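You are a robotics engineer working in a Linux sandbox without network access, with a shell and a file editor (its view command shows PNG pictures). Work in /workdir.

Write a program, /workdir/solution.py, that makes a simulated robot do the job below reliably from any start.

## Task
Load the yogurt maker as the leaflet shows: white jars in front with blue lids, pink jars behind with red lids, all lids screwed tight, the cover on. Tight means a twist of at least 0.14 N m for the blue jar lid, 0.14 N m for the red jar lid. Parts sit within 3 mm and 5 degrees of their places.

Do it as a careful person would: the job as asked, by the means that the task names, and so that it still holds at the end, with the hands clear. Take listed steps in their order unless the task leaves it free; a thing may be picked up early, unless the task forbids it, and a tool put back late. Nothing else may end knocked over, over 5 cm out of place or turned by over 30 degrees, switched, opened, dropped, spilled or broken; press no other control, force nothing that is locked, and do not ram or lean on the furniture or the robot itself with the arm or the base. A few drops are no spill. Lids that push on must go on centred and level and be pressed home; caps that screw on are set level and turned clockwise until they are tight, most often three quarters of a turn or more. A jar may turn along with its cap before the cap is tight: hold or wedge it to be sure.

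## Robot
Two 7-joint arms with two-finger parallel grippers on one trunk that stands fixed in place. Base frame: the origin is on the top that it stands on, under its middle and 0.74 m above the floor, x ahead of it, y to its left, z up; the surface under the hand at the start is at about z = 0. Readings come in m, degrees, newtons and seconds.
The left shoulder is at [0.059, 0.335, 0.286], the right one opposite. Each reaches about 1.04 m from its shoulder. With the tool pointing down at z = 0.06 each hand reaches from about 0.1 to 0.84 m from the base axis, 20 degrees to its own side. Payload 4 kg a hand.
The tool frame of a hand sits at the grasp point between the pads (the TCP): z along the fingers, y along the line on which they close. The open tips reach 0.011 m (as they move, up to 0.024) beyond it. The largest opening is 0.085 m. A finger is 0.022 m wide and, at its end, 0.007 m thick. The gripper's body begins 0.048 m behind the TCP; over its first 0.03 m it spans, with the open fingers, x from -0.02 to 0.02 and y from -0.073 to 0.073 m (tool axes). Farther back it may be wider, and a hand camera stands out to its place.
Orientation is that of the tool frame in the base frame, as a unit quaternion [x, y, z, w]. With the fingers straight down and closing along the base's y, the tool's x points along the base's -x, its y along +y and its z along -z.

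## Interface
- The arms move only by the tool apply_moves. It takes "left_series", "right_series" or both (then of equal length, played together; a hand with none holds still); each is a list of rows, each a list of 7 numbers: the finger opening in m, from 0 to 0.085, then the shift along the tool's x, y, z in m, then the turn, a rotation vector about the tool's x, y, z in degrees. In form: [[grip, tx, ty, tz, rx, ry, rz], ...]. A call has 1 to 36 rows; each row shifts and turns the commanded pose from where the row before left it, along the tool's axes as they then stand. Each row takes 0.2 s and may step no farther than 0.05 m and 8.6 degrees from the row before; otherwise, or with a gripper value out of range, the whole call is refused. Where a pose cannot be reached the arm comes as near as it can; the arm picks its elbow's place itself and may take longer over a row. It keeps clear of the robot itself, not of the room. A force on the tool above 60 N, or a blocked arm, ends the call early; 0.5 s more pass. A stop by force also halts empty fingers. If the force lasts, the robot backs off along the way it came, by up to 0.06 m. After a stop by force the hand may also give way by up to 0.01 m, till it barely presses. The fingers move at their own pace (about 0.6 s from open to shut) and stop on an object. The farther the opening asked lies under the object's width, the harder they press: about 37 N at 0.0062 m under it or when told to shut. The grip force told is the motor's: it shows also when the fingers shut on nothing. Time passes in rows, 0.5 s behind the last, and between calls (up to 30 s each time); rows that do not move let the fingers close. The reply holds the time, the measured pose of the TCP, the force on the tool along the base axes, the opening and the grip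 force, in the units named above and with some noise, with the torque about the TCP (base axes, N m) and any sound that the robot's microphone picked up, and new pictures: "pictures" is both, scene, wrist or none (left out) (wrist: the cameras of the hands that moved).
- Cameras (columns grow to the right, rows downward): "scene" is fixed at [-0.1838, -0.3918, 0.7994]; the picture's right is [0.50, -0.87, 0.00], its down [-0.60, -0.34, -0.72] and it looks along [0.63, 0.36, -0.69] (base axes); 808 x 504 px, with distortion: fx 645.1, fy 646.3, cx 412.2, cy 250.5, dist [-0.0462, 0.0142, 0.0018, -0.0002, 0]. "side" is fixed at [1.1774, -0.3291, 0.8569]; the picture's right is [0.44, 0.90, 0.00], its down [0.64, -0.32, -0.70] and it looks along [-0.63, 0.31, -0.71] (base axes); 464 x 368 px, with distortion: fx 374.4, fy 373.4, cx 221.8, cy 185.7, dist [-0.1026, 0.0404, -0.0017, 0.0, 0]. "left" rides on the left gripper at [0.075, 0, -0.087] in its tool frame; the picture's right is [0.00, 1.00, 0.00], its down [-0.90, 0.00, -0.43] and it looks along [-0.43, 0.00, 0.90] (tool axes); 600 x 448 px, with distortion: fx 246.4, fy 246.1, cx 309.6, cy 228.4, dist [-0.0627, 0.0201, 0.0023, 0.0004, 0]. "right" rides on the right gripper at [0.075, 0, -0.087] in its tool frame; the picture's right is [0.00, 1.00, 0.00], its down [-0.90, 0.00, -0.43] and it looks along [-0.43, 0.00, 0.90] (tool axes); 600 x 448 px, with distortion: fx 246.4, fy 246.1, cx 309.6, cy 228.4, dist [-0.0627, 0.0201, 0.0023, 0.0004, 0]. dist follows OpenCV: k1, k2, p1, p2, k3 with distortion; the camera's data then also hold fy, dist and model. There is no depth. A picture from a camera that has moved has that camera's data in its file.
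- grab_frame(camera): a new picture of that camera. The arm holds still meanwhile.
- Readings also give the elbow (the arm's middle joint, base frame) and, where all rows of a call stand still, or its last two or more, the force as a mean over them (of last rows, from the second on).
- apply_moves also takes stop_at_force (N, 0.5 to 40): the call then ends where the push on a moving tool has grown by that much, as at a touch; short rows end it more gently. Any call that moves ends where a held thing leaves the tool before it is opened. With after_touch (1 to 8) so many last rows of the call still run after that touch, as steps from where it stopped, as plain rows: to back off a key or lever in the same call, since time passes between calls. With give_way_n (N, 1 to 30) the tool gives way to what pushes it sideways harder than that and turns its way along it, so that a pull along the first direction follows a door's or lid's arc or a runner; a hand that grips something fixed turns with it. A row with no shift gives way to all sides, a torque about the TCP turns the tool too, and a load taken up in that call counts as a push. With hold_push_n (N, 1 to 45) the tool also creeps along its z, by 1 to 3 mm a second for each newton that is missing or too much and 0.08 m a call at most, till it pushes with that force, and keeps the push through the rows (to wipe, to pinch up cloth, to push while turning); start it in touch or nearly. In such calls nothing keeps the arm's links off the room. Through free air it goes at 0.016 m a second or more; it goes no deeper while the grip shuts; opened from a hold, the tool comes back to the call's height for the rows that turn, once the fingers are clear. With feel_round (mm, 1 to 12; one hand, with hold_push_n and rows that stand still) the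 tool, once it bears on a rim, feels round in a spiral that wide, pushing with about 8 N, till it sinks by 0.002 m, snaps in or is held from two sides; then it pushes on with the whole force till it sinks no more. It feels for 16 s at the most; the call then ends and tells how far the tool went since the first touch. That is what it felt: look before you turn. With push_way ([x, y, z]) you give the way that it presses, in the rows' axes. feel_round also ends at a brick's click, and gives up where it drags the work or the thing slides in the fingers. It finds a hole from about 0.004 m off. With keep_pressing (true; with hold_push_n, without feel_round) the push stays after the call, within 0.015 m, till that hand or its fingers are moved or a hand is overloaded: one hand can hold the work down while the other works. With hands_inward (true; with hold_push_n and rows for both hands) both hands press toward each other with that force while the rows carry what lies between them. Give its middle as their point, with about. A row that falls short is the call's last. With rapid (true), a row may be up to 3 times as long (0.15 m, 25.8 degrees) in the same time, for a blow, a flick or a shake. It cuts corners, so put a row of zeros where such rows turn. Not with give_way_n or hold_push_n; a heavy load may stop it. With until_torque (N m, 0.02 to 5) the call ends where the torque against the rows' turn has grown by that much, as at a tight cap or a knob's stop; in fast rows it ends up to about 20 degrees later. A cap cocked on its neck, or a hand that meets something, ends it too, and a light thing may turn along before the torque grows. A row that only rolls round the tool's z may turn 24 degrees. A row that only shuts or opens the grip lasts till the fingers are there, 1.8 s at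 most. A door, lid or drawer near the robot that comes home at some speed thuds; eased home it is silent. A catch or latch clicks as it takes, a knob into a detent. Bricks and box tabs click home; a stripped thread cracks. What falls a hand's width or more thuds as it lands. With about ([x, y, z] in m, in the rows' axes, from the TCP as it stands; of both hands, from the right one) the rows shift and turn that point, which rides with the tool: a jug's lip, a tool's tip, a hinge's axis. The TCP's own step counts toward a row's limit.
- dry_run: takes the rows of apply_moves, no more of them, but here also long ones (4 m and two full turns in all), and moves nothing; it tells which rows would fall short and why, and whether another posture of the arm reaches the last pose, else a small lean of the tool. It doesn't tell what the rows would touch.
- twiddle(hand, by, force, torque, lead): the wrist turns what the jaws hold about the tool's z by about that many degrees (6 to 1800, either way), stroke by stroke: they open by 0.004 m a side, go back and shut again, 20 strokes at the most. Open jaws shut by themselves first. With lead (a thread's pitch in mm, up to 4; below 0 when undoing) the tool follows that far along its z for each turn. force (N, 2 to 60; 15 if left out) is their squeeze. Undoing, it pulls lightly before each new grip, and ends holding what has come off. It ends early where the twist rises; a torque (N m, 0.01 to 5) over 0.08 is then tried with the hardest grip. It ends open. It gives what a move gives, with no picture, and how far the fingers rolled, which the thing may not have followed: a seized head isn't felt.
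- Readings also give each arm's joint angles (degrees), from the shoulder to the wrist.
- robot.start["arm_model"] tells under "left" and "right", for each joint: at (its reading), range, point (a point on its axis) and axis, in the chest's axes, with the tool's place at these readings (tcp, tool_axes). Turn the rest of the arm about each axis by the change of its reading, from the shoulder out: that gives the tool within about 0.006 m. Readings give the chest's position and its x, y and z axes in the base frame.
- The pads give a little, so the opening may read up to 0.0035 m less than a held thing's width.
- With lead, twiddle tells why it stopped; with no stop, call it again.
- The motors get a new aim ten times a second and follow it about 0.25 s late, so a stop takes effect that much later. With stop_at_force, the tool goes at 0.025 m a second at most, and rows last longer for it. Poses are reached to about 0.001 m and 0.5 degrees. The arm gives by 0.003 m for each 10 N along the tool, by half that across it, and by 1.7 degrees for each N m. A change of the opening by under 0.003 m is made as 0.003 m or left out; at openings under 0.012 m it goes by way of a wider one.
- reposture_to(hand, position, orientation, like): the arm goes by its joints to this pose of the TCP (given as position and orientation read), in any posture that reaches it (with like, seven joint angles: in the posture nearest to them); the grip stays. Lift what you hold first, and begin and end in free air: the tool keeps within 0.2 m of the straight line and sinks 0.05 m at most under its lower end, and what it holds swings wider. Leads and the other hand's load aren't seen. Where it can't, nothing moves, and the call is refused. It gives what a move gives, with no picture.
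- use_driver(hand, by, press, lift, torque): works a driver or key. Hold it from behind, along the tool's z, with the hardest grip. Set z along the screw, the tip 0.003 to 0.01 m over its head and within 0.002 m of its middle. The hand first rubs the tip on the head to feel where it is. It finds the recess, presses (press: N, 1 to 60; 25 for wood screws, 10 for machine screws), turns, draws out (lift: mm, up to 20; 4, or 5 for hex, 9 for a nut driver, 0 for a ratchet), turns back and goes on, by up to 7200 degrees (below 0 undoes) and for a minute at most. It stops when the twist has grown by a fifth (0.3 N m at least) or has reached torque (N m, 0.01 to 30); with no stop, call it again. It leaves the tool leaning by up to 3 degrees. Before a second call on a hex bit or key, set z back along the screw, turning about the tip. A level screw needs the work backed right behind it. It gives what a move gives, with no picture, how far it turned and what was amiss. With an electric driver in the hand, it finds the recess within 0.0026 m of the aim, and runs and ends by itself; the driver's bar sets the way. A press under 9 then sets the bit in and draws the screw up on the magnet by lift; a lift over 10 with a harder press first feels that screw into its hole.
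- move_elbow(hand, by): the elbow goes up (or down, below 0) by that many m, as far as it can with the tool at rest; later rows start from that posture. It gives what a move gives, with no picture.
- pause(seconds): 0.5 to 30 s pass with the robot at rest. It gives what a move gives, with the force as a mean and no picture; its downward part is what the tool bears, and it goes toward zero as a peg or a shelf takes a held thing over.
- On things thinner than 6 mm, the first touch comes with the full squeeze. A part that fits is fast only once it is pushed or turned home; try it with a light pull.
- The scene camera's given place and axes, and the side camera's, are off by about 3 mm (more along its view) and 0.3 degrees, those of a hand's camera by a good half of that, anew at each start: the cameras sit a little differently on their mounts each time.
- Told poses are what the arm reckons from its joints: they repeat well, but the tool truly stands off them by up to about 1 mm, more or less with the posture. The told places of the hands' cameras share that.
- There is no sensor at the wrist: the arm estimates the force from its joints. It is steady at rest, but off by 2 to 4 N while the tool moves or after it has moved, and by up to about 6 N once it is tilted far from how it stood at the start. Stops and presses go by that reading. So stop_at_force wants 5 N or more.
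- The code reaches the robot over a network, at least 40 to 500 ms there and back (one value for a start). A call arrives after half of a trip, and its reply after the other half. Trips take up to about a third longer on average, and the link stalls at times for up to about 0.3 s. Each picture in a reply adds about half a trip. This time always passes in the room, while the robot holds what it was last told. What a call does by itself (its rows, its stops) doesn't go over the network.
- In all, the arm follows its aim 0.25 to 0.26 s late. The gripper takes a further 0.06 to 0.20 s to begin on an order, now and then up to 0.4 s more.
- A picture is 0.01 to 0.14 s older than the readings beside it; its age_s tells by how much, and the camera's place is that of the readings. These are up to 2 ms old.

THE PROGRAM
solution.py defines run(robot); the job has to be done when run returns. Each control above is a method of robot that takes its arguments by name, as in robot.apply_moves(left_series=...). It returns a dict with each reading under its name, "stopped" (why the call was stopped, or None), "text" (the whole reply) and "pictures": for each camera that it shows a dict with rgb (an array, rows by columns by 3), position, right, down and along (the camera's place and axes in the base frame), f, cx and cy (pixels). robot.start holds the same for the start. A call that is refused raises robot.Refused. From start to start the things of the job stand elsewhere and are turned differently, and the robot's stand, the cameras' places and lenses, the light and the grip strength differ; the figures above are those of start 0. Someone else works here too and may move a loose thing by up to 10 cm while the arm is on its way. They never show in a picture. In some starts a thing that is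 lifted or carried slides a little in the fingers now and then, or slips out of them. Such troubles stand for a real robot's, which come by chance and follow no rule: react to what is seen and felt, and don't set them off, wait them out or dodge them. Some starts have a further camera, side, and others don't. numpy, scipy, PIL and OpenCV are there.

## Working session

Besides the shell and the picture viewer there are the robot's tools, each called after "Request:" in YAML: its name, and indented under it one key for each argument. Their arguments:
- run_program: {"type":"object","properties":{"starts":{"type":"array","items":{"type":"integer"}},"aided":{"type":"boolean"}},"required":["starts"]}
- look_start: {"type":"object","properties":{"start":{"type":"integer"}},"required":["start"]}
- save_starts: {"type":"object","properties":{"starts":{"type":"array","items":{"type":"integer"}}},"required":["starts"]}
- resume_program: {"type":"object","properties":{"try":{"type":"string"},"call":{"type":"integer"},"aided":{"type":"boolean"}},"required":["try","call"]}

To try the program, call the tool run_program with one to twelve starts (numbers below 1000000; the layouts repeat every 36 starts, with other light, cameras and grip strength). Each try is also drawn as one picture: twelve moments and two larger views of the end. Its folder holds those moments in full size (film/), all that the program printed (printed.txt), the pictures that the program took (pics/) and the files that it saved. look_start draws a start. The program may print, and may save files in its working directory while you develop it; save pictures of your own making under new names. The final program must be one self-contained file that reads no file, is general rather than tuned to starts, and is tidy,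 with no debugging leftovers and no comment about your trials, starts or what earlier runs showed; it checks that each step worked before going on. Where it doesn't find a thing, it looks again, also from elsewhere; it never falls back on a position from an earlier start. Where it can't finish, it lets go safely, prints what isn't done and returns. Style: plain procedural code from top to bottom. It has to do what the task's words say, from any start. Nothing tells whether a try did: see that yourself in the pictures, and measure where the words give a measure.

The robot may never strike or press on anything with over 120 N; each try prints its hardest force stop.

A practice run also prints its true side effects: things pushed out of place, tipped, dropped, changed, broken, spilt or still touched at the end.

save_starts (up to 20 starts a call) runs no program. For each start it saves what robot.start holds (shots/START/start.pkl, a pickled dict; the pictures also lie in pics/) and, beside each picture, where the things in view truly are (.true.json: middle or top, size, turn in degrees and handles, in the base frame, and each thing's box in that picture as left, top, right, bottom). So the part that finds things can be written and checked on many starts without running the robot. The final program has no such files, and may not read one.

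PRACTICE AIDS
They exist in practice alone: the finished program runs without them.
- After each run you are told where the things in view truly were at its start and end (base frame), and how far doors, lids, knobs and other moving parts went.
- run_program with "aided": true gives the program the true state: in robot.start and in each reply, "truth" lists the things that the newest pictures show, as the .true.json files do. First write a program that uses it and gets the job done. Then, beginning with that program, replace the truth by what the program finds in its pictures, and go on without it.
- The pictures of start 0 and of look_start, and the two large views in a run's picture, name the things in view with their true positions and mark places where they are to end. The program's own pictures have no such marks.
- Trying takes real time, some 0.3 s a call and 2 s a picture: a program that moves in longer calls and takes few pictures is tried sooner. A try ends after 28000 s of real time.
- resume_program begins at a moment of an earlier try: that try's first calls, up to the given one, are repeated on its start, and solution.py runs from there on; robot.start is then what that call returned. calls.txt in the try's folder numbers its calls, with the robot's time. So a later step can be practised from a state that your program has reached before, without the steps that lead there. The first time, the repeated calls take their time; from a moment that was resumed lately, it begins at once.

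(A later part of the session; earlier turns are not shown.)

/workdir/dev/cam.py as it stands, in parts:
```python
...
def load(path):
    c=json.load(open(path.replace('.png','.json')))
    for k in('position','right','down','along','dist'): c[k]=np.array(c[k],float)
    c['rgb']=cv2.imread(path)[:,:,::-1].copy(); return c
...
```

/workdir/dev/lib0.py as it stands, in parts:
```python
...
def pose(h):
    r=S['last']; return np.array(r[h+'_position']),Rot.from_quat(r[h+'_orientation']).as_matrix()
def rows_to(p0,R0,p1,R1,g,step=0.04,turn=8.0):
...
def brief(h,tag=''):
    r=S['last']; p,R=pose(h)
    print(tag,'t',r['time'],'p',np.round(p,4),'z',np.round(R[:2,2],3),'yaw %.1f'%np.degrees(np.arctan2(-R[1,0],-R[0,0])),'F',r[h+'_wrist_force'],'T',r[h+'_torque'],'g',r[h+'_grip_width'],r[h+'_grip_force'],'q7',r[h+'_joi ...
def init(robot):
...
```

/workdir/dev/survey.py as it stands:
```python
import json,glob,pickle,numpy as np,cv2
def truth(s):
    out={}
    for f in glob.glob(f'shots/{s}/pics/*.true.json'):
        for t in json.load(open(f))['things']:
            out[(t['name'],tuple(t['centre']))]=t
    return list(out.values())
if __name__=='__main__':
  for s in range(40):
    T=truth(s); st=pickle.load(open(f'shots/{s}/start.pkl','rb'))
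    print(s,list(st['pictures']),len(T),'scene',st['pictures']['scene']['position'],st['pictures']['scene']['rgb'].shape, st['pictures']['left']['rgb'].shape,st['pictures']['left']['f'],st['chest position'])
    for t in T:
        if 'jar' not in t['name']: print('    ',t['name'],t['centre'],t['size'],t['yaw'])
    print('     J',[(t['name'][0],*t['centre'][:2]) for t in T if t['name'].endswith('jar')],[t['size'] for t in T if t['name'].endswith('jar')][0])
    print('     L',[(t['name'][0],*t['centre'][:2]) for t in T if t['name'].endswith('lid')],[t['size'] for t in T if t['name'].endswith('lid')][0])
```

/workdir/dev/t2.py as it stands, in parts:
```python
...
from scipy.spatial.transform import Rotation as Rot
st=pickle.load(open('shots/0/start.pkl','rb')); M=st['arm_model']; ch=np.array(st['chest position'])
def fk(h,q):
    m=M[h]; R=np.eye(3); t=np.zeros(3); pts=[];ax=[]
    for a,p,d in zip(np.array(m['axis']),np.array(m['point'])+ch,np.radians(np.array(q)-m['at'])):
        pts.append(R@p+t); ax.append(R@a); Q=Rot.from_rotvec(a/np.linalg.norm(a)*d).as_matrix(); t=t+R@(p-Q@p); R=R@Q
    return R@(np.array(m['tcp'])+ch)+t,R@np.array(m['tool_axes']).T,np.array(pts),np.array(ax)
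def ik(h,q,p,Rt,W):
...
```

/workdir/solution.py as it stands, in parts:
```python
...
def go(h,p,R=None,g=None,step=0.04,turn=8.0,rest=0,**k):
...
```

View /workdir/dev/a.png

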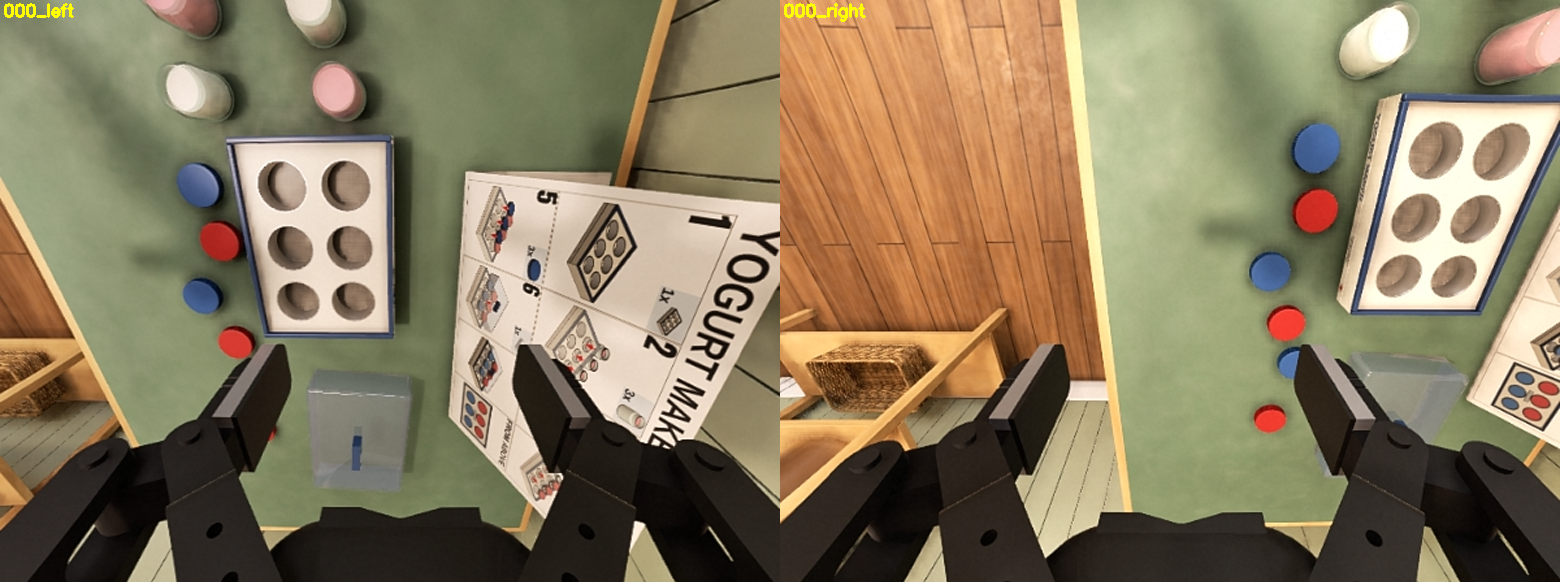

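```bash
mkdir -p /workdir/src && cd /workdir && cat > src/a_head.py <<'E'
"""Load the yogurt maker in the leaflet's order.

Pink jars go into the back row and get red lids, white jars go into the front row and get
blue lids, and the cover goes on last. Everything is found with the hand cameras.

A pose is [x, y, z, heading, pitch]: the TCP's place, the direction in which the hand's
camera stands out, and how far the fingers lean from straight down toward that direction.
Lengths are in metres and angles in degrees.
"""
import cv2
import numpy as np
from scipy.spatial.transform import Rotation

HANDS = ("left", "right")
OTHER = {"left": "right", "right": "left"}

# The parts. A thing's place is the middle of its foot.
BASE_HALF = np.array([0.131, 0.093])
DECK_Z, RIM_Z, RIM_WIDTH = 0.048, 0.054, 0.006
WELLS = np.array([[x, y] for y in (-0.038, 0.038) for x in (-0.076, 0.0, 0.076)])
FRONT_ROW, BACK_ROW = (0, 1, 2), (3, 4, 5)
WELL_RADIUS, WELL_FLOOR_Z = 0.0305, 0.018
COVER_HALF, COVER_HEIGHT = np.array([0.1225, 0.0845]), 0.056
HANDLE_HALF, HANDLE_TOP = np.array([0.030, 0.006]), 0.078
LEAFLET_LENGTH, LEAFLET_DEPTH, LEAFLET_HEIGHT = 0.42, 0.193, 0.265
LID_LOOSE_Z, LID_TIGHT_Z = 0.0775, 0.072

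# How each part is held: its width and height, the opening on the way down and for letting
# go, the opening that squeezes it, and the height of the fingertips over its foot.
GRIPS = {
    "jar": dict(width=0.054, height=0.066, open=0.076, free=0.063, shut=0.044, tips=0.040),
    "lid": dict(width=0.055, height=0.014, open=0.074, free=0.064, shut=0.046, tips=0.003),
    "cover": dict(width=0.012, height=0.078, open=0.044, free=0.030, shut=0.0, tips=0.060),
}
PITCHES = (0, 15, 30, 45, 55, -15, -30)
CARRY_Z = 0.104
PARK = {"left": np.array([0.36, 0.30, 0.40, 0.0, 0.0]),
        "right": np.array([0.36, -0.42, 0.40, -15.0, 0.0])}

# What the program knows as it goes: the robot, its last reading, the things, what is held.
S = {}


class Trouble(Exception):
    """A step can't be finished."""


E
cat > src/b_motion.py <<'E'
# ---------------------------------------------------------------- geometry

def spin(degrees, axis="z"):
    """Rotation matrices about one of the axes."""
    vector = np.multiply.outer(degrees, np.eye(3)["xyz".index(axis)])
    return Rotation.from_rotvec(vector, degrees=True).as_matrix()


def wrap(degrees, period=360.0):
    return (degrees + period / 2) % period - period / 2


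def orientation(poses):
    return spin(poses[..., 3]) @ spin(-poses[..., 4], "y") @ np.diag([1.0, -1.0, -1.0])


def heading_of(axes):
    return np.degrees(np.arctan2(axes[..., 0, 1], -axes[..., 1, 1]))


def at_height(poses, z):
    moved = np.array(poses, float)
    moved[..., 2] = z
    return moved


def to_world(thing, points):
    return thing["place"] + np.asarray(points) @ spin(thing["yaw"]).T


def shape_of(thing):
    return thing["kind"].split()[-1]


def well_place(well, z):
    return to_world(S["base"], [*WELLS[well], z])


def tool_frame(hand):
    reading = S["reading"]
    return (np.array(reading[hand + "_position"]),
            Rotation.from_quat(reading[hand + "_orientation"]).as_matrix())


def pose_now(hand):
    position, axes = tool_frame(hand)
    return np.r_[position, heading_of(axes), np.degrees(np.arctan2(axes[2, 0], -axes[2, 2]))]


def joints_now(hand):
    return np.array(S["reading"][hand + "_joint angles"], float)


def tip_reach(opening):
    """How far the fingertips stand beyond the TCP."""
    return np.interp(opening, [0.012, 0.03, 0.055, 0.07, 0.085],
                     [0.0248, 0.0239, 0.0206, 0.0168, 0.0114])


# ---------------------------------------------------------------- the arms

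def read_arm(start, hand):
    """The arm's model in the base frame; its points end with the TCP."""
    model, chest = start["arm_model"][hand], np.array(start["chest axes"])
    axes = np.array(model["axis"]) @ chest
    axes /= np.linalg.norm(axes, axis=1, keepdims=True)
    points = np.array(model["point"] + [model["tcp"]]) @ chest + start["chest position"]
    return dict(at=np.array(model["at"]), range=np.array(model["range"]), axes=axes,
                cross=np.cross(np.eye(3), axes[:, None]), points=points,
                tool=(np.array(model["tool_axes"]) @ chest).T, shoulder=points[1],
                links=np.linalg.norm(np.diff(points[1::2], axis=0), axis=1))


def forward(hand, joints):
    """The joints' points with the TCP, the joints' axes, and the tool's axes."""
    arm = S["arms"][hand]
    angles = np.radians(joints - arm["at"])[..., None, None]
    steps = (np.eye(3) + np.sin(angles) * arm["cross"]
             + (1 - np.cos(angles)) * (arm["cross"] @ arm["cross"]))
    turn = np.broadcast_to(np.eye(3), joints.shape[:-1] + (3, 3))
    points, axes = [turn @ arm["points"][0]], []
    for i in range(7):
        axes.append(turn @ arm["axes"][i])
        turn = turn @ steps[..., i, :, :]
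        points.append(points[-1] + turn @ (arm["points"][i + 1] - arm["points"][i]))
    return np.stack(points, -2), np.stack(axes, -2), turn @ arm["tool"]


def wrist_offset(hand, poses):
    """The wrist's place as seen from the shoulder."""
    arm = S["arms"][hand]
    return poses[..., :3] - arm["links"][2] * orientation(poses)[..., 2] - arm["shoulder"]


def elbow_up(hand, poses):
    """Joint angles that reach the poses with the elbow straight up."""
    upper, fore, _ = S["arms"][hand]["links"]
    x, y, z = np.moveaxis(wrist_offset(hand, poses), -1, 0)
    span = np.sqrt(x * x + y * y + z * z)
    bend = np.arccos(np.clip((span ** 2 - upper ** 2 - fore ** 2) / (2 * upper * fore), -1, 1))
    lean = np.arccos(z / span) - np.arctan2(fore * np.sin(bend), upper + fore * np.cos(bend))
    swing, lean, bend = np.degrees([np.arctan2(y, x), lean, bend])
    _, axes, tool = forward(hand, np.zeros(7))
    forearm = spin(swing) @ spin(lean + bend, "y")
    rest = np.swapaxes(forearm, -1, -2) @ orientation(poses) @ tool.T
    side = np.where(rest[..., 0, 2] < 0, -1, 1)
    wrist = np.degrees([np.arctan2(side * rest[..., 1, 2], side * rest[..., 0, 2]),
                        side * np.arccos(np.clip(rest[..., 2, 2], -1, 1)),
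                        np.arctan2(side * rest[..., 2, 1], -side * rest[..., 2, 0])])
    senses = np.sign(axes[:, 1] + axes[:, 2])
    return np.stack([swing, lean, 0 * swing, bend, *wrist], -1) * senses


def track(hand, joints, poses):
    """The joint angles with which the arm will follow the poses."""
    followed = []
    for position, wanted in zip(poses[:, :3], orientation(poses)):
        for _ in range(2):
            points, axes, tool = forward(hand, joints)
            error = np.r_[position - points[-1], np.cross(tool.T, wanted.T).sum(0) / 2]
            rates = np.hstack([np.cross(axes, points[-1] - points[:-1]), axes])
            step = rates @ np.linalg.solve(rates.T @ rates + 1e-5 * np.eye(6), error)
            joints = joints + np.degrees(step)
        followed.append(joints)
    return np.array(followed)


def joint_room(hand, joints):
    """Degrees left to the nearest limit; a stretched elbow counts as one."""
    low, high = S["arms"][hand]["range"].T
    room = np.minimum(joints - low, high - joints).min(-1)
    return np.minimum(room, joints[..., 3] - 8)


# ---------------------------------------------------------------- keeping clear

def hand_boxes(opening):
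    """Boxes (low and high corner, tool frame) round the fingers, the body and the camera."""
    tip, inner = tip_reach(opening), opening / 2
    finger = np.array([
        [[-0.011, inner, tip - 0.006], [0.011, inner + 0.007, tip]],
        [[-0.0135, inner, tip - 0.038], [0.0135, inner + 0.014, tip - 0.006]],
        [[-0.02, inner, -0.088], [0.02, min(inner + 0.036, 0.075), tip - 0.038]]])
    body = [[[-0.02, -0.06, -0.095], [0.02, 0.06, -0.048]],
            [[-0.058, -0.02, -0.125], [-0.03, 0.02, -0.083]],
            [[0.062, -0.015, -0.118], [0.10, 0.015, -0.083]],
            [[0.04, -0.047, -0.175], [0.075, 0.047, -0.14]]]
    return np.concatenate([finger, finger * [1, -1, 1], body])


def box_edges(low, high, spacing):
    """Points along the edges of a box."""
    counts = np.ceil(np.abs(np.subtract(high, low)) / spacing).astype(int) + 1
    shares = np.stack(np.meshgrid(*[np.linspace(0, 1, n) for n in counts]), -1).reshape(-1, 3)
    return low + shares[(shares % 1 == 0).sum(1) >= 2] * np.subtract(high, low)


def circle(radius, z, count):
    angles = np.linspace(0, 2 * np.pi, count, endpoint=False)
    return np.c_[radius * np.cos(angles), radius * np.sin(angles), np.full(count, z)]


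def load_points(hand):
    """Points round the foot and the top of what the hand holds, in the tool frame."""
    held = S["held"]
    if held is None or held["hand"] != hand:
        return np.zeros((0, 3))
    shape = shape_of(held["thing"])
    if shape == "cover":
        points = box_edges(np.r_[-COVER_HALF, 0], np.r_[COVER_HALF, COVER_HEIGHT], 0.025)
    else:
        grip = GRIPS[shape]
        points = np.vstack([circle(grip["width"] / 2, z, 12) for z in (0, grip["height"])])
    return held["offset"] + points @ held["axes"].T


def prism(middle, half, radius=0.0, axes=np.eye(3), margin=0.0):
    """An obstacle: a box whose cross-section is grown by a radius."""
    return np.r_[middle, half, radius, margin, axes.ravel()]


def rod(start, end, radius, margin=0.015):
    along = np.subtract(end, start)
    axes = Rotation.align_vectors([along], [[0, 0, 1]])[0].as_matrix()
    half = [0, 0, np.linalg.norm(along) / 2 + radius]
    return prism(start + along / 2, half, radius, axes, margin)


def thing_prisms(thing):
    shape, axes = shape_of(thing), spin(thing["yaw"])
    if shape == "leaflet":
        slope = spin(-np.degrees(np.arctan2(LEAFLET_DEPTH, LEAFLET_HEIGHT)), "x")
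        sheet = [LEAFLET_LENGTH / 2, 0, np.hypot(LEAFLET_DEPTH, LEAFLET_HEIGHT) / 2]
        return [prism(to_world(thing, [0, 0, LEAFLET_HEIGHT / 2]), sheet, 0, axes @ slope, 0.02),
                prism(to_world(thing, [0, LEAFLET_DEPTH / 2 + 0.25, 0]), [2, 0.2, 2], 0, axes)]
    if shape == "base":
        return [prism(thing["place"], [*BASE_HALF, RIM_Z], 0, axes)]
    if shape == "cover":
        return [prism(to_world(thing, [0, 0, top / 2]), [*half, top / 2], 0, axes)
                for half, top in ((COVER_HALF, COVER_HEIGHT), (HANDLE_HALF, HANDLE_TOP))]
    half = [0, 0, GRIPS[shape]["height"] / 2]
    return [prism(thing["place"] + half, half, GRIPS[shape]["width"] / 2)]


def obstacles(hand, skip=(), other_joints=None):
    """The camera mast, the arms' columns, the other arm, and the things that aren't skipped."""
    found = [prism([0, 0, 0], [0, 0, 0.09], 0.052, margin=0.01),
             prism([-0.02, 0, 0.1], [0.095, 0.028, 0.01], margin=0.01),
             rod([-0.005, 0, 0.11], [-0.19, 0, 0.85], 0.02)]
    found += [prism(arm["shoulder"] * [1, 1, 0], [0, 0, 0.33], 0.05, margin=0.015)
              for arm in S["arms"].values()]
    other = OTHER[hand]
    points, _, tool = forward(other, joints_now(other) if other_joints is None else other_joints)
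    found += [rod(points[1], points[3], 0.06), rod(points[3], points[5], 0.055),
              rod(points[5], points[7] - 0.1 * tool[:, 2], 0.05),
              prism(points[7] + tool @ [0.02, 0, -0.075], [0.08, 0.075, 0.1], 0, tool, 0.015)]
    held = [S["held"]["thing"]] if S["held"] else []
    for thing in S["things"]:
        if not any(thing is skipped for skipped in [*skip, *held]):
            found += thing_prisms(thing)
    return np.array(found)


def gaps(hand, joints, poses, opening, prisms, loaded=True):
    """For each pose and obstacle, its distance from the arm, the hand and the hand's load."""
    local = [box_edges(low, high, 0.016) for low, high in hand_boxes(opening)]
    local = np.vstack(local + [load_points(hand)] * loaded)
    axes = orientation(poses)
    points = poses[:, None, :3] + local @ np.swapaxes(axes, 1, 2)
    chain = forward(hand, joints)[0]
    shoulder, elbow, wrist = chain[:, 1], chain[:, 3], chain[:, 5]
    links = [np.linspace(shoulder, elbow, 9, axis=1)[:, 4:], np.linspace(elbow, wrist, 7, axis=1),
             np.linspace(wrist, poses[:, :3] - 0.14 * axes[..., 2], 5, axis=1)]
    radii = np.r_[np.zeros(len(local)), [0.06] * 6, [0.052] * 7, [0.046] * 4]
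    points = np.concatenate([points] + links, 1)
    distances = []
    for row in prisms:
        beyond = np.maximum(np.abs((points - row[:3]) @ row[8:].reshape(3, 3)) - row[3:6], 0)
        sideways = np.maximum(np.hypot(beyond[..., 0], beyond[..., 1]) - row[6], 0)
        distances.append((np.hypot(sideways, beyond[..., 2]) - radii).min(1) - row[7])
    return np.array(distances).T


def pose_costs(hand, poses, opening, prisms):
    """How awkward each pose is: near a limit or near a thing. Infinite where it can't be taken."""
    joints = elbow_up(hand, poses)
    room = joint_room(hand, joints)
    costs = np.full(len(poses), np.inf)
    able = np.flatnonzero(room > 4)
    if len(able):
        near = gaps(hand, joints[able], poses[able], opening, prisms, loaded=False)
        costs[able] = (4 * np.exp(-np.maximum(near, 0) / 0.005).sum(1)
                       + 4 * np.exp(-room[able] / 8) + (joints[able, 6] / 140) ** 2
                       + np.where(near.min(1) < 0.0015, np.inf, 0))
    return costs


# ---------------------------------------------------------------- moving

def note(reading):
    """Keep the newest reading, and let a held thing go along with its hand."""
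    S["reading"] = reading
    if S["held"]:
        held = S["held"]
        position, axes = tool_frame(held["hand"])
        turned = axes @ held["axes"]
        held["thing"]["place"] = position + axes @ held["offset"]
        held["thing"]["yaw"] = np.degrees(np.arctan2(turned[1, 0], turned[0, 0]))
    return reading


def play(hand, rows, **options):
    """Run rows of shifts and turns. Tells whether they ran to their end."""
    rows = [[S["opening"][hand], *map(float, row)] for row in rows]
    for first in range(0, len(rows), 36):
        series = {hand + "_series": rows[first:first + 36]}
        if note(S["robot"].apply_moves(**series, **options))["stopped"]:
            return False
    return True


def follow(hand, poses, **options):
    position, axes = tool_frame(hand)
    positions = np.vstack([position, poses[:, :3]])
    frames = np.concatenate([[axes], orientation(poses)])
    back = np.swapaxes(frames[:-1], 1, 2)
    shifts = (back @ np.diff(positions, axis=0)[..., None])[..., 0]
    turns = Rotation.from_matrix(back @ frames[1:]).as_rotvec(degrees=True)
    return play(hand, np.hstack([shifts, turns]), **options)


def spaced(poses, step):
    """The same way in steps that fit a row, without its first pose."""
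    moves = np.diff(poses, axis=0)
    lengths = np.maximum(np.linalg.norm(moves[:, :3], axis=1) / step,
                         np.hypot(moves[:, 3], moves[:, 4]) / 7.5)
    along = np.r_[0, np.cumsum(lengths + 1e-9)]
    marks = np.linspace(0, along[-1], int(np.ceil(along[-1])) + 1)[1:]
    return np.stack([np.interp(marks, along, column) for column in poses.T], 1)


def straight(hand, goal, step=0.03, **options):
    """A short move in a straight line."""
    start, goal = pose_now(hand), np.array(goal, float)
    goal[3] = start[3] + wrap(goal[3] - start[3])
    return follow(hand, spaced(np.array([start, goal]), step), **options)


def settle(hand, goal):
    """Go to a pose nearby and correct what is left over."""
    for _ in range(3):
        if not straight(hand, goal, 0.02):
            return False
        if np.linalg.norm(pose_now(hand)[:2] - goal[:2]) < 0.0005:
            break
    return True


def set_opening(hand, opening):
    """Move the fingers and give the width that they come to."""
    if opening != S["opening"][hand]:
        S["opening"][hand] = opening
        play(hand, np.zeros((2, 6)))
    return S["reading"][hand + "_grip_width"]


def way_is_clear(hand, poses, joints=None, gap=0.004):
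    """Whether the arm can follow the poses, coming no nearer to anything than it may."""
    joints = joints_now(hand) if joints is None else joints
    reach = S["arms"][hand]["links"][:2].sum() - 0.003
    if np.linalg.norm(wrist_offset(hand, poses), axis=1).max() > reach:
        return False
    followed = np.vstack([joints, track(hand, joints, poses)])
    room = joint_room(hand, followed)
    if room.min() < min(3, room[0] - 0.5):
        return False
    near = gaps(hand, followed, np.vstack([pose_now(hand), poses]), S["opening"][hand],
                obstacles(hand))
    return bool((near >= np.minimum(gap, near[0] - 0.002)).all())


def ways(hand, goal):
    """Ways to a pose, the plainest first: round the shoulder or straight, flat or arched."""
    start, goal = pose_now(hand), np.array(goal, float)
    shares = np.linspace(0, 1, 41)
    postures = np.linspace(joints_now(hand), elbow_up(hand, goal), len(shares))
    heading = np.unwrap(heading_of(forward(hand, postures)[2]), period=360)
    goal[3] = start[3] + heading[-1] - heading[0]
    goal[3] += wrap(heading_of(orientation(np.array(goal))) - goal[3])
    return start, goal


E
python3 - <<'E'
import re
p='/workdir/src/b_motion.py'
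s=open(p).read()
i=s.index('def ways(hand, goal):')
s=s[:i]+'''def ways(hand, goal):
    """Ways to a pose, the plainest first: round the shoulder or straight, flat or arched."""
    start, goal = pose_now(hand), np.array(goal, float)
    shares = np.linspace(0, 1, 41)
    postures = np.linspace(joints_now(hand), elbow_up(hand, goal), len(shares))
    headings = np.unwrap(heading_of(forward(hand, postures)[2]), period=360)
    unwound = start[3] + headings[-1] - headings[0]
    goal[3] = unwound + wrap(goal[3] - unwound)
    line = np.linspace(start, goal, len(shares))
    wrist = wrist_offset(hand, line) @ [1, 1j, 0]
    bow = wrist[0] * (wrist[-1] / wrist[0]) ** shares - wrist
    arch = np.minimum(1, 5 * np.minimum(shares, 1 - shares))
    for rise in (0.0, 0.03, 0.08, 0.16, 0.25):
        for curve in (1.0, 0.0, 2.0):
            way = line.copy()
            way[:, :3] += np.c_[curve * bow.real, curve * bow.imag, rise * arch]
            yield spaced(way, 0.03 if S["held"] else 0.04)


def raise_elbow(hand, slack):
    """Bring the elbow back up where it has wandered off; the tool stays where it is."""
    joints, wanted = joints_now(hand), elbow_up(hand, pose_now(hand))
    change = np.abs(wanted - joints)
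    if change[2] < slack or change.max() > 110 or joint_room(hand, wanted) < 4:
        return
    position, axes = tool_frame(hand)
    try:
        note(S["robot"].reposture_to(hand=hand, position=position.tolist(), like=wanted.tolist(),
                                     orientation=Rotation.from_matrix(axes).as_quat().tolist()))
    except S["robot"].Refused:
        pass


def travel(hand, goal):
    """Go to a pose through free air. Tells whether the hand got there."""
    for slack in (45 if S["held"] else 20, 4):
        raise_elbow(hand, slack)
        way = next((way for way in ways(hand, goal) if way_is_clear(hand, way)), None)
        if way is not None:
            return follow(hand, way) and np.linalg.norm(pose_now(hand)[:3] - goal[:3]) < 0.015
    return False


def park(hand):
    if np.linalg.norm(pose_now(hand)[:3] - PARK[hand][:3]) > 0.03 and not travel(hand, PARK[hand]):
        raise Trouble(f"the {hand} arm finds no way to its resting place")


'''
open(p,'w').write(s)
E
cat src/a_head.py src/b_motion.py > dev/sol_tmp.py; cat > dev/t5.py <<'E'
import sys; sys.path.insert(0,'dev')
from sol_tmp import *
import pickle,time
st=pickle.load(open('shots/0/start.pkl','rb'))
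S['arms']={h:read_arm(st,h) for h in HANDS}; S['reading']=st; S['held']=None; S['things']=[]; S['opening']={h:.085 for h in HANDS}
for h in HANDS:
    print(S['arms'][h]['links'], pose_now(h), forward(h,joints_now(h))[0][-1])
    P=np.array([pose_now(h),PARK[h],[.9,-.1,.03,20,45],[.2,0,.06,100,-30],[0.15,-.32,.03,150,30]])
    q=elbow_up(h,P); pts,ax,tool=forward(h,q)
    print(np.round(q,1)); print(np.round(pts[:,-1]-P[:,:3],4)); print(np.round(np.abs(tool-orientation(P)).max((1,2)),4)); print(np.round(pts[:,3],3))
    t=time.time(); w=next(ways(h,PARK[h])); print(len(w),way_is_clear(h,w),time.time()-t, np.round(track(h,joints_now(h),w)[-1],1))
E
python3 dev/t5.py
```

```text
[0.42081571 0.31440948 0.30950021] [4.310e-01 1.598e-01 3.526e-01 1.800e+02 0.000e+00] [0.43032803 0.15981403 0.3524753 ]
[[  25.2   13.6   -0.    82.3    0.    84.   154.8]
 [   6.7   -1.4   -0.    90.9   -0.    90.5   -6.7]
 [  38.7   92.6   -0.     0.    41.2   66.5  -68.6]
 [  57.9   32.1   -0.   149.3   21.2  -31.3 -179. ]
 [  72.9   89.1   -0.     0.   -21.6  112.4  132.6]]
[[ 0.0008 -0.0063  0.0001]
 [ 0.0013 -0.0065  0.    ]
 [-0.0623  0.0445  0.0036]
 [ 0.0003 -0.0058  0.0001]
 [-0.0089  0.0246 -0.0002]]
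[0.0002 0.0001 0.0001 0.0001 0.0002]
[[ 0.152  0.293  0.695]
 [ 0.05   0.337  0.706]
 [ 0.391  0.071  0.267]
 [ 0.183  0.144  0.642]
 [ 0.189 -0.07   0.293]]
25 True 0.011729001998901367 [-27.4  -1.  -31.7  90.3  -0.6  90.6  -4.3]
[0.42088167 0.31439335 0.30950187] [  0.4732      -0.2684       0.3446     179.88517964  -0.2292974 ] [ 0.47344361 -0.26813156  0.3449602 ]
[[ 9.000e+00  1.490e+01 -0.000e+00  8.210e+01  0.000e+00  8.280e+01
   1.709e+02]
 [-1.580e+01  1.000e-01  0.000e+00  8.940e+01 -0.000e+00  9.050e+01
   8.000e-01]
 [ 1.400e+01  7.070e+01 -0.000e+00  5.350e+01 -2.110e+01  1.180e+01
   2.490e+01]
 [ 7.650e+01  4.660e+01 -0.000e+00  9.510e+01  1.250e+01  6.670e+01
   1.560e+01]
 [-1.550e+01  3.940e+01  0.000e+00  1.463e+02 -1.760e+01  2.450e+01
  -1.765e+02]]
[[ 0.0029  0.0057 -0.0001]
 [ 0.0035  0.0056 -0.0001]
 [ 0.0028  0.0056  0.0001]
 [ 0.0019  0.0045 -0.    ]
 [ 0.0036  0.0056  0.    ]]
[0.0002 0.0002 0.0002 0.0002 0.0002]
[[ 0.168 -0.318  0.692]
 [ 0.059 -0.335  0.707]
 [ 0.446 -0.239  0.425]
 [ 0.136 -0.034  0.575]
 [ 0.316 -0.407  0.611]]
26 True 0.010750055313110352 [-60.6   1.4 -44.4  88.5   1.   90.5   1.2]
```

```bash
cd /workdir && python3 - <<'E'
p='/workdir/src/b_motion.py'
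s=open(p).read()
old=s[s.index('def raise_elbow'):s.index('    position, axes = tool_frame(hand)\n    try:')]
new='''def raise_elbow(hand, slack):
    """Bring the elbow back up where it has wandered off; the tool stays where it is."""
    postures = np.array([joints_now(hand), elbow_up(hand, pose_now(hand))])
    elbows, wanted = forward(hand, postures)[0][:, 3], postures[1]
    if (np.linalg.norm(elbows[1] - elbows[0]) < slack or joint_room(hand, wanted) < 4
            or np.abs(wanted - postures[0]).max() > 110):
        return
'''
s=s.replace(old,new).replace('for slack in (45 if S["held"] else 20, 4):','for slack in (0.2 if S["held"] else 0.08, 0.02):')
open(p,'w').write(s)
E
cat > src/c_truth.py <<'E'
# ---------------------------------------------------------------- truth stand-in (development only)
KINDS = {"yogurt maker base": "base", "white yogurt jar": "white jar", "pink yogurt jar": "pink jar",
         "blue jar lid": "blue lid", "red jar lid": "red lid", "clear cover": "cover",
         "yogurt maker leaflet": "leaflet"}


def take_truth(reading, first=False):
    seen = [dict(kind=KINDS[t["name"]], place=np.r_[t["centre"][:2], t["foot_top_z"][0]], yaw=t["yaw"], well=None, tilt=t["tilt"])
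            for t in reading["truth"] if t["name"] in KINDS]
    if first:
        S["things"] = seen
        S["base"] = next(t for t in seen if t["kind"] == "base")
        return
    pairs = sorted((np.linalg.norm(a["place"] - b["place"]), i, j) for i, a in enumerate(S["things"])
                   for j, b in enumerate(seen) if a["kind"] == b["kind"])
    ui, uj = set(), set()
    for d, i, j in pairs:
        if i in ui or j in uj or d > 0.2:
            continue
        ui.add(i); uj.add(j)
        a, b = S["things"][i], seen[j]
        if d > 0.003 or b["tilt"] > 1:
            print("      truth:", a["kind"], np.round(a["place"], 4), "->", np.round(b["place"], 4), "tilt", b["tilt"], "t", reading.get("time"))
        a["place"], a["yaw"], a["tilt"] = b["place"], b["yaw"], b["tilt"]
        if S["held"] and S["held"]["thing"] is a:
            position, axes = tool_frame(S["held"]["hand"])
            S["held"]["offset"] = axes.T @ (a["place"] - position)
            S["held"]["axes"] = axes.T @ spin(a["yaw"])


def survey():
    take_truth(S["reading"], True)
    for hand in HANDS:
        park(hand)


def look(hand):
    take_truth(S["robot"].grab_frame(camera=hand))


E
cat > src/d_job.py <<'E'
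# ---------------------------------------------------------------- picking and putting

def grasp_poses(shape, place, headings, pitch):
    """Poses in which the fingers close on a thing that stands at the place."""
    grip, lean = GRIPS[shape], np.radians(pitch)
    rise = grip["tips"] + tip_reach(grip["width"]) * np.cos(lean) + 0.011 * abs(np.sin(lean))
    positions = place + spin(headings) @ [-0.01 * np.sin(lean), 0, rise]
    return np.c_[positions, headings, np.full(len(headings), pitch)]


def best_heading(hand, shape, spot, pitch, opening, prisms):
    """The cost and the heading of the best grasp at a spot, which has a place and a yaw."""
    headings = spot["yaw"] + np.arange(0, 360, 180 if shape == "cover" else 7.5)
    poses = grasp_poses(shape, spot["place"], headings, pitch)
    above = poses + [0, 0, CARRY_Z - spot["place"][2], 0, 0]
    costs = pose_costs(hand, poses, opening, prisms) + pose_costs(hand, above, opening, prisms)
    return costs.min(), headings[costs.argmin()]


def resting_spot(well, z):
    """Where a part is to end: in a well or, with none, over the base's middle."""
    place = to_world(S["base"], [0, 0, z]) if well is None else well_place(well, z)
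    return dict(place=place, yaw=S["base"]["yaw"])


def in_well(well):
    return [thing for thing in S["things"] if well is not None and thing["well"] == well]


def choose_grasp(thing, well, rest_z):
    """The cost, hand, heading and pitch that suit both taking the thing and setting it down."""
    shape, best = shape_of(thing), (np.inf, None, None, None)
    for hand in HANDS:
        prisms = obstacles(hand, [thing, *in_well(well)], elbow_up(OTHER[hand], PARK[OTHER[hand]]))
        for pitch in PITCHES:
            cost = abs(pitch) / 10 + (pitch < 0) + (hand != S["working"])
            if cost < best[0]:
                taking, heading = best_heading(hand, shape, thing, pitch, GRIPS[shape]["open"], prisms)
                cost += taking
            if cost < best[0]:
                spot = resting_spot(well, rest_z)
                cost += best_heading(hand, shape, spot, pitch, GRIPS[shape]["free"], prisms)[0]
            if cost < best[0]:
                best = (cost, hand, heading, pitch)
    return best


def use_hand(hand):
    park(OTHER[hand])
    S["working"] = hand


def rise(hand, by):
    return straight(hand, pose_now(hand) + [0, 0, by, 0, 0], 0.02)


def holding(hand):
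    """Whether the fingers still stand as wide as what they took."""
    width = GRIPS[shape_of(S["held"]["thing"])]["width"]
    return abs(S["reading"][hand + "_grip_width"] - width) < 0.005


def pick(hand, thing, heading, pitch):
    """Take the thing and lift it. Tells whether the hand has it."""
    shape = shape_of(thing)
    grip, aimed = GRIPS[shape], thing["place"].copy()
    use_hand(hand)
    S["opening"][hand] = grip["open"]
    lift = [0, 0, CARRY_Z - aimed[2], 0, 0]
    if not travel(hand, grasp_poses(shape, aimed, [heading], pitch)[0] + lift):
        print("   no way to pick")
        return False
    look(hand)
    if np.linalg.norm(thing["place"] - aimed) > 0.012:
        return False
    if shape == "cover":
        heading += wrap(thing["yaw"] - heading, 180)
    pose = grasp_poses(shape, thing["place"], [heading], pitch)[0]
    over = pose + [0, 0, grip["height"] - grip["tips"] + 0.006, 0, 0]
    if straight(hand, over + [0, 0, 0.03, 0, 0]) and straight(hand, over, stop_at_force=9) and straight(hand, pose, 0.005, stop_at_force=9):
        if abs(set_opening(hand, grip["shut"]) - grip["width"]) < 0.004:
            position, axes = tool_frame(hand)
            offset = axes.T @ (thing["place"] - position) * [1, 0, 1]
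            yaw = heading_of(axes) + wrap(thing["yaw"] - heading_of(axes), 180) * 0
            S["held"] = dict(hand=hand, thing=thing, offset=offset, axes=axes.T @ spin(yaw))
            if straight(hand, pose + lift, 0.015) and holding(hand):
                return True
    print("   pick failed", S["reading"]["stopped"], S["reading"][hand + "_grip_width"])
    S["held"] = None
    set_opening(hand, grip["open"])
    straight(hand, pose + lift)
    look(hand)
    return False


def placing_pose(spot, heading, pitch):
    """The pose that brings the held thing's foot to the spot."""
    pose = np.r_[spot["place"], heading, pitch]
    if shape_of(S["held"]["thing"]) == "cover":
        turned = orientation(pose) @ S["held"]["axes"]
        pose[3] += wrap(spot["yaw"] - np.degrees(np.arctan2(turned[1, 0], turned[0, 0])), 180)
    pose[:3] -= orientation(pose) @ S["held"]["offset"]
    return pose


def put(hand, pitch, well, rest_z, entry_z):
    """Set the held thing down in its place and let go. Tells whether it sits there."""
    thing = S["held"]["thing"]
    shape = shape_of(thing)
    for _ in range(4):
        aimed = resting_spot(well, rest_z)
        prisms = obstacles(hand, in_well(well))
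        cost, heading = best_heading(hand, shape, aimed, pitch, GRIPS[shape]["free"], prisms)
        hover = placing_pose(resting_spot(well, CARRY_Z), heading, pitch)
        if not travel(hand, hover) or not holding(hand):
            print("   no way to put", S["reading"]["stopped"], cost)
            break
        look(hand)
        if np.linalg.norm(resting_spot(well, rest_z)["place"] - aimed["place"]) > 0.012:
            continue
        settle(hand, placing_pose(resting_spot(well, entry_z + 0.005), heading, pitch))
        below = placing_pose(resting_spot(well, rest_z - 0.006), heading, pitch)
        straight(hand, below, 0.004, stop_at_force=6)
        print("   put: foot %.4f" % thing["place"][2], S["reading"]["stopped"], S["reading"][hand + "_wrist_force"])
        if holding(hand) and thing["place"][2] < rest_z + 0.003:
            S["held"] = None
            thing.update(resting_spot(well, rest_z), well=well)
            set_opening(hand, GRIPS[shape]["free"])
            straight(hand, hover)
            look(hand)
            return True
        straight(hand, hover)
    raise Trouble("put failed")


def bring(kind, well, rest_z, entry_z):
    """Take a loose thing of this kind to its place."""
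    for _ in range(6):
        loose = [thing for thing in S["things"] if thing["kind"] == kind and thing["well"] is None]
        grasps = [choose_grasp(thing, well, rest_z) for thing in loose]
        chosen = int(np.argmin([grasp[0] for grasp in grasps]))
        cost, hand, heading, pitch = grasps[chosen]
        print(kind, well, np.round(loose[chosen]["place"], 3), "cost %.1f" % cost, hand, heading, pitch, "t", S["reading"]["time"])
        if hand is None:
            break
        if pick(hand, loose[chosen], heading, pitch) and put(hand, pitch, well, rest_z, entry_z):
            return loose[chosen]
    raise Trouble(f"no {kind} could be brought to its place")


# ---------------------------------------------------------------- screwing

PRESS_OPENING = 0.036


def roll_rows(degrees, step):
    """Rows that roll the tool; clockwise from above is positive."""
    count = max(1, int(np.ceil(abs(degrees) / step)))
    return np.tile([0, 0, 0, 0, 0, degrees / count], (count, 1))


def screwing_hand(pose):
    """The hand, and its pose with the last joint in mid range, for turning a lid."""
    choices = []
    for hand in HANDS:
        x, y, _ = wrist_offset(hand, pose)
        middle = np.r_[pose[:3], np.degrees(np.arctan2(y, x)), 0]
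        prisms = obstacles(hand, (), elbow_up(OTHER[hand], PARK[OTHER[hand]]))
        cost = pose_costs(hand, middle[None], PRESS_OPENING, prisms)[0] + (hand != S["working"])
        choices.append((cost, hand, middle))
    return min(choices, key=lambda choice: choice[0])


def screw(lid):
    """Press the lid with the fingertips and turn it till it is down and tight."""
    tips = GRIPS["lid"]["height"] + tip_reach(PRESS_OPENING)
    cost, hand, middle = screwing_hand(np.r_[well_place(lid["well"], LID_LOOSE_Z + tips + 0.008), 0, 0])
    print("   screw", hand, "cost %.1f" % cost, np.round(middle, 3))
    use_hand(hand)
    S["opening"][hand] = PRESS_OPENING
    if not travel(hand, middle):
        raise Trouble("no way to the lid")
    raise_elbow(hand, 0.04)
    for sweep in (150, 120, 90, 60):
        if all(way_is_clear(hand, spaced(np.array([middle, middle + [0, 0, 0, turn, 0]]), 0.04)) for turn in (sweep, -sweep)):
            break
    turned = 0
    for stroke in range(5):
        play(hand, roll_rows(turned - sweep if False else -sweep - turned, 20))
        start = middle + [0, 0, 0, sweep, 0]
        settle(hand, start)
        straight(hand, start - [0, 0, 0.02, 0, 0], 0.004, stop_at_force=6)
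        touch = pose_now(hand)[2] - tips
        rows = np.vstack([np.zeros((4, 6)), roll_rows(2 * sweep, 12)])
        play(hand, rows, hold_push_n=30, until_torque=0.35)
        r = S["reading"]
        twist = r[hand + "_torque"][2]
        pressed = pose_now(hand)
        turned = (start[3] - pressed[3] + 10) % 360 - 10 - sweep
        rise(hand, 0.025)
        twist -= S["reading"][hand + "_torque"][2]
        print("   stroke touch %.4f" % touch, "pressed %.4f" % (pressed[2] - tips), "turned %.0f" % (turned + sweep), "twist %.3f" % twist,
              r[hand + "_wrist_force"], r[hand + "_torque"], r[hand + "_grip_width"], r["stopped"], r[hand + "_joint angles"], r[hand + "_elbow"])
        look(hand)
        print("      lid", np.round(lid["place"], 4), lid["yaw"], "jar", [(np.round(t["place"], 4), t["yaw"]) for t in in_well(lid["well"]) if t is not lid])
        if twist > 0.18 and stroke > 0:
            play(hand, roll_rows(-turned, 20))
            return
    raise Trouble("a lid doesn't get tight")


# ---------------------------------------------------------------- the job

def run(robot):
    S.clear()
    S.update(robot=robot, reading=robot.start, things=[], held=None, working=None,
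             arms={hand: read_arm(robot.start, hand) for hand in HANDS},
             opening={hand: 0.085 for hand in HANDS})
    try:
        survey()
        for row, jar, lid in ((BACK_ROW, "pink jar", "red lid"), (FRONT_ROW, "white jar", "blue lid")):
            wells = sorted(row, key=lambda well: -np.linalg.norm(well_place(well, 0)))
            for well in wells:
                bring(jar, well, WELL_FLOOR_Z, DECK_Z)
            for well in wells:
                screw(bring(lid, well, LID_LOOSE_Z, WELL_FLOOR_Z + GRIPS["jar"]["height"]))
        bring("cover", None, DECK_Z, RIM_Z)
    except Trouble as trouble:
        print("Not done:", trouble)
E
cat > dev/build.sh <<'E'
#!/bin/bash
# build.sh truth|vision [debug]
cd /workdir
V=src/c_$1.py
cat src/a_head.py src/b_motion.py $V src/d_job.py > solution.py
if [ -n "$2" ]; then cat src/$2.py >> solution.py; fi
python3 -c "import ast;ast.parse(open('/workdir/solution.py').read())"
E
chmod +x dev/build.sh; dev/build.sh truth
cat > dev/mock.py <<'E'
"""Kinematic stand-in for the robot: checks the planning on all layouts."""
import sys,pickle,time,io,contextlib,importlib.util; sys.path.insert(0,'/workdir/dev')
import numpy as np
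from scipy.spatial.transform import Rotation as Rot
from survey import truth
spec=importlib.util.spec_from_file_location('sol',sys.argv[1]); sol=importlib.util.module_from_spec(spec); spec.loader.exec_module(sol)
class Mock:
    class Refused(Exception): pass
    def __init__(s,n):
        s.start=pickle.load(open(f'/workdir/shots/{n}/start.pkl','rb')); s.T=truth(n); s.start['truth']=s.T
        s.q={h:np.array(s.start[h+'_joint angles']) for h in sol.HANDS}; s.g={h:.085 for h in sol.HANDS}; s.t=0; s.tq=0; s.calls=0; s.pics=0; s.rep=0; s.maxey=0; s.roll=0
    def read(s,stopped=None):
        r=dict(stopped=stopped,time=round(s.t,1),text='')
        for h in sol.HANDS:
            pts,ax,R=sol.forward(h,s.q[h]); r[h+'_position']=pts[-1]; r[h+'_orientation']=Rot.from_matrix(R).as_quat(); r[h+'_joint angles']=np.round(s.q[h],1).tolist()
            r[h+'_grip_width']={.044:.054,.046:.055,0:.012}.get(s.g[h],s.g[h]); r[h+'_wrist_force']=[0,0,0]; r[h+'_torque']=[0,0,s.tq]; r[h+'_elbow']=np.round(pts[3],3)
        return r
    def apply_moves(s,left_series=None,right_series=None,**k):
        s.calls+=1; s.tq=0
        for h,rows in(('left',left_series),('right',right_series)):
            if not rows: continue
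            assert 1<=len(rows)<=36
            pts,ax,R=sol.forward(h,s.q[h]); p=pts[-1]
            for row in rows:
                row=np.array(row); s.g[h]=row[0]
                assert np.linalg.norm(row[1:4])<=.05 and (np.linalg.norm(row[4:])<=8.6 or (not row[1:6].any() and abs(row[6])<=24)),row
                n=3 if abs(row[6])>9 else 1
                for _ in range(n):
                    p=p+R@row[1:4]/n; R=R@Rot.from_rotvec(row[4:]/n,degrees=True).as_matrix()
                    pose=np.r_[p,sol.heading_of(R),np.degrees(np.arctan2(R[2,0],-R[2,2]))]
                    s.q[h]=sol.track(h,s.q[h],pose[None])[0]
                pts=sol.forward(h,s.q[h])[0]
                if h=='left': s.maxey=max(s.maxey,pts[3,1]*(s.t>10))
                if sol.joint_room(h,s.q[h])<0 or np.linalg.norm(pts[-1]-p)>.003: print('!!! LIMIT',h,np.round(s.q[h]),np.round(p,3))
                s.t+=max(.2,np.linalg.norm(row[1:4])/.025*('stop_at_force' in k))
                if 'hold_push_n' in k: s.roll+=row[6]
        if 'hold_push_n' in k and s.roll>450: s.tq=.25; s.roll=0
        s.t+=.8; return s.read()
    def reposture_to(s,hand,position,orientation,like):
        R=Rot.from_quat(orientation).as_matrix(); pose=np.r_[position,sol.heading_of(R),np.degrees(np.arctan2(R[2,0],-R[2,2]))]
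        s.q[hand]=sol.track(hand,np.array(like),np.array([pose,pose]))[-1]; s.t+=2; s.rep+=1; s.calls+=1; return s.read()
    def grab_frame(s,camera): s.pics+=1; return dict(truth=[])
starts=[int(a) for a in sys.argv[2:]] or range(36)
for n in starts:
    m=Mock(n); t=time.time(); out=io.StringIO()
    with contextlib.redirect_stdout(out): sol.run(m)
    o=out.getvalue()
    if len(starts)==1: print(o)
    plans=[l.split('cost')[1].split()[:4] for l in o.split('\n') if 'cost' in l and not l.startswith(' ')]
    print(n,'cpu %.0f sim %.0f calls %d pics %d rep %d ey %.2f'%(time.time()-t,m.t,m.calls,m.pics,m.rep,m.maxey),' '.join(f'{p[1][0]}{p[3]}:{p[0]}' for p in plans),[l for l in o.split('\n') if 'Not done' in l or '!!!' in l or 'no way' in l][:3],flush=True)
E
python3 dev/mock.py solution.py 0 | cut -c1-200 | grep -v "lid \[" | head -70
```

```text
pink jar 5 [0.092 0.119 0.   ] cost 2.3 right 87.0 0 t 15.8
   put: foot 0.0120 None [0, 0, 0]
pink jar 4 [0.301 0.089 0.   ] cost 1.6 right 13.0 0 t 40.4
   put: foot 0.0120 None [0, 0, 0]
pink jar 3 [ 0.214 -0.067  0.   ] cost 2.4 right 31.0 0 t 60.6
   put: foot 0.0120 None [0, 0, 0]
red lid 5 [ 0.644 -0.111  0.   ] cost 0.2 right 356.5 0 t 81.6
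   put: foot 0.0715 None [0, 0, 0]
   screw right cost 1.0 [ 0.551  0.092  0.123 40.77   0.   ]
   stroke touch 0.0655 pressed 0.0655 turned 300 twist 0.000 [0, 0, 0] [0, 0, 0] 0.036 None [51.0, 58.0, 27.3, 53.7, -24.0, 73.0, -137.5] [ 0.29  -0.055  0.507]
   stroke touch 0.0655 pressed 0.0655 turned 300 twist 0.250 [0, 0, 0] [0, 0, 0.25] 0.036 None [51.7, 58.2, 29.2, 53.7, -25.6, 73.3, -136.7] [ 0.287 -0.052  0.505]
red lid 4 [ 0.843 -0.111  0.   ] cost 3.5 right 374.5 30 t 131.2
   put: foot 0.0715 None [0, 0, 0]
   screw right cost 1.1 [ 0.475  0.092  0.123 45.536  0.   ]
   stroke touch 0.0655 pressed 0.0655 turned 300 twist 0.000 [0, 0, 0] [0, 0, 0] 0.036 None [62.6, 52.0, 35.7, 71.0, -30.2, 66.2, -130.0] [ 0.219 -0.037  0.542]
   stroke touch 0.0655 pressed 0.0655 turned 300 twist 0.250 [0, 0, 0] [0, 0, 0.25] 0.036 None [63.4, 52.4, 37.6, 71.0, -31.8, 66.7, -129.0] [ 0.216 -0.033  0.539]
red lid 3 [ 0.475 -0.095  0.   ] cost 3.7 right 60.0 15 t 182.8
   put: foot 0.0715 None [0, 0, 0]
   screw right cost 1.1 [ 0.399  0.092  0.123 51.229  0.   ]
   stroke touch 0.0655 pressed 0.0655 turned 300 twist 0.000 [0, 0, 0] [0, 0, 0] 0.036 None [74.8, 48.3, 43.4, 83.9, -35.5, 62.1, -122.9] [ 0.15  -0.026  0.563]
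   stroke touch 0.0655 pressed 0.0655 turned 300 twist 0.250 [0, 0, 0] [0, 0, 0.25] 0.036 None [75.9, 49.0, 45.7, 84.0, -37.3, 62.9, -121.6] [ 0.145 -0.021  0.559]
white jar 2 [0.225 0.07  0.   ] cost 1.5 right 71.0 0 t 231.6
   put: foot 0.0120 None [0, 0, 0]
white jar 1 [ 0.298 -0.07   0.   ] cost 2.8 right 47.5 0 t 252.6
   put: foot 0.0120 None [0, 0, 0]
white jar 0 [ 0.133 -0.012  0.   ] cost 3.3 right 10.5 0 t 273.0
   put: foot 0.0120 None [0, 0, 0]
blue lid 2 [ 0.561 -0.145  0.   ] cost 0.8 right 385.0 0 t 294.4
   put: foot 0.0715 None [0, 0, 0]
   screw right cost 1.1 [5.5100e-01 1.6000e-02 1.2300e-01 3.5319e+01 0.0000e+00]
   stroke touch 0.0655 pressed 0.0655 turned 300 twist 0.000 [0, 0, 0] [0, 0, 0] 0.036 None [52.0, 53.2, 36.3, 68.5, -30.8, 67.6, -130.1] [ 0.274 -0.067  0.535]
   stroke touch 0.0655 pressed 0.0655 turned 300 twist 0.250 [0, 0, 0] [0, 0, 0.25] 0.036 None [52.8, 53.6, 38.1, 68.6, -32.3, 68.1, -129.2] [ 0.271 -0.063  0.532]
blue lid 1 [ 0.4   -0.106  0.   ] cost 1.6 right 73.5 0 t 345.0
   put: foot 0.0715 None [0, 0, 0]
   screw right cost 1.1 [4.7500e-01 1.6000e-02 1.2300e-01 3.9937e+01 0.0000e+00]
   stroke touch 0.0655 pressed 0.0655 turned 300 twist 0.000 [0, 0, 0] [0, 0, 0] 0.036 None [62.7, 47.7, 41.9, 84.1, -34.2, 61.4, -123.7] [ 0.21  -0.054  0.566]
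   stroke touch 0.0655 pressed 0.0655 turned 300 twist 0.250 [0, 0, 0] [0, 0, 0.25] 0.036 None [63.9, 48.4, 44.2, 84.2, -36.1, 62.2, -122.3] [ 0.206 -0.048  0.562]
blue lid 0 [ 0.719 -0.085  0.   ] cost 2.2 right 42.5 0 t 393.2
   put: foot 0.0715 None [0, 0, 0]
   screw right cost 1.1 [3.9900e-01 1.6000e-02 1.2300e-01 4.5653e+01 0.0000e+00]
   stroke touch 0.0655 pressed 0.0655 turned 300 twist 0.000 [0, 0, 0] [0, 0, 0] 0.036 None [74.2, 43.5, 47.3, 96.7, -37.2, 56.8, -117.8] [ 0.147 -0.05   0.588]
   stroke touch 0.0655 pressed 0.0655 turned 300 twist 0.250 [0, 0, 0] [0, 0, 0.25] 0.036 None [75.9, 44.7, 50.5, 96.7, -39.7, 58.2, -115.7] [ 0.14  -0.041  0.581]
cover None [0.829 0.082 0.   ] cost 5.4 left -5.0 30 t 443.0
   put: foot 0.0420 None [0, 0, 0]

0 cpu 5 sim 468 calls 221 pics 51 rep 3 ey 0.33 r0:2.3 r0:1.6 r0:2.4 r0:0.2 r30:3.5 r15:3.7 r0:1.5 r0:2.8 r0:3.3 r0:0.8 r0:1.6 r0:2.2 l30:5.4 []
```

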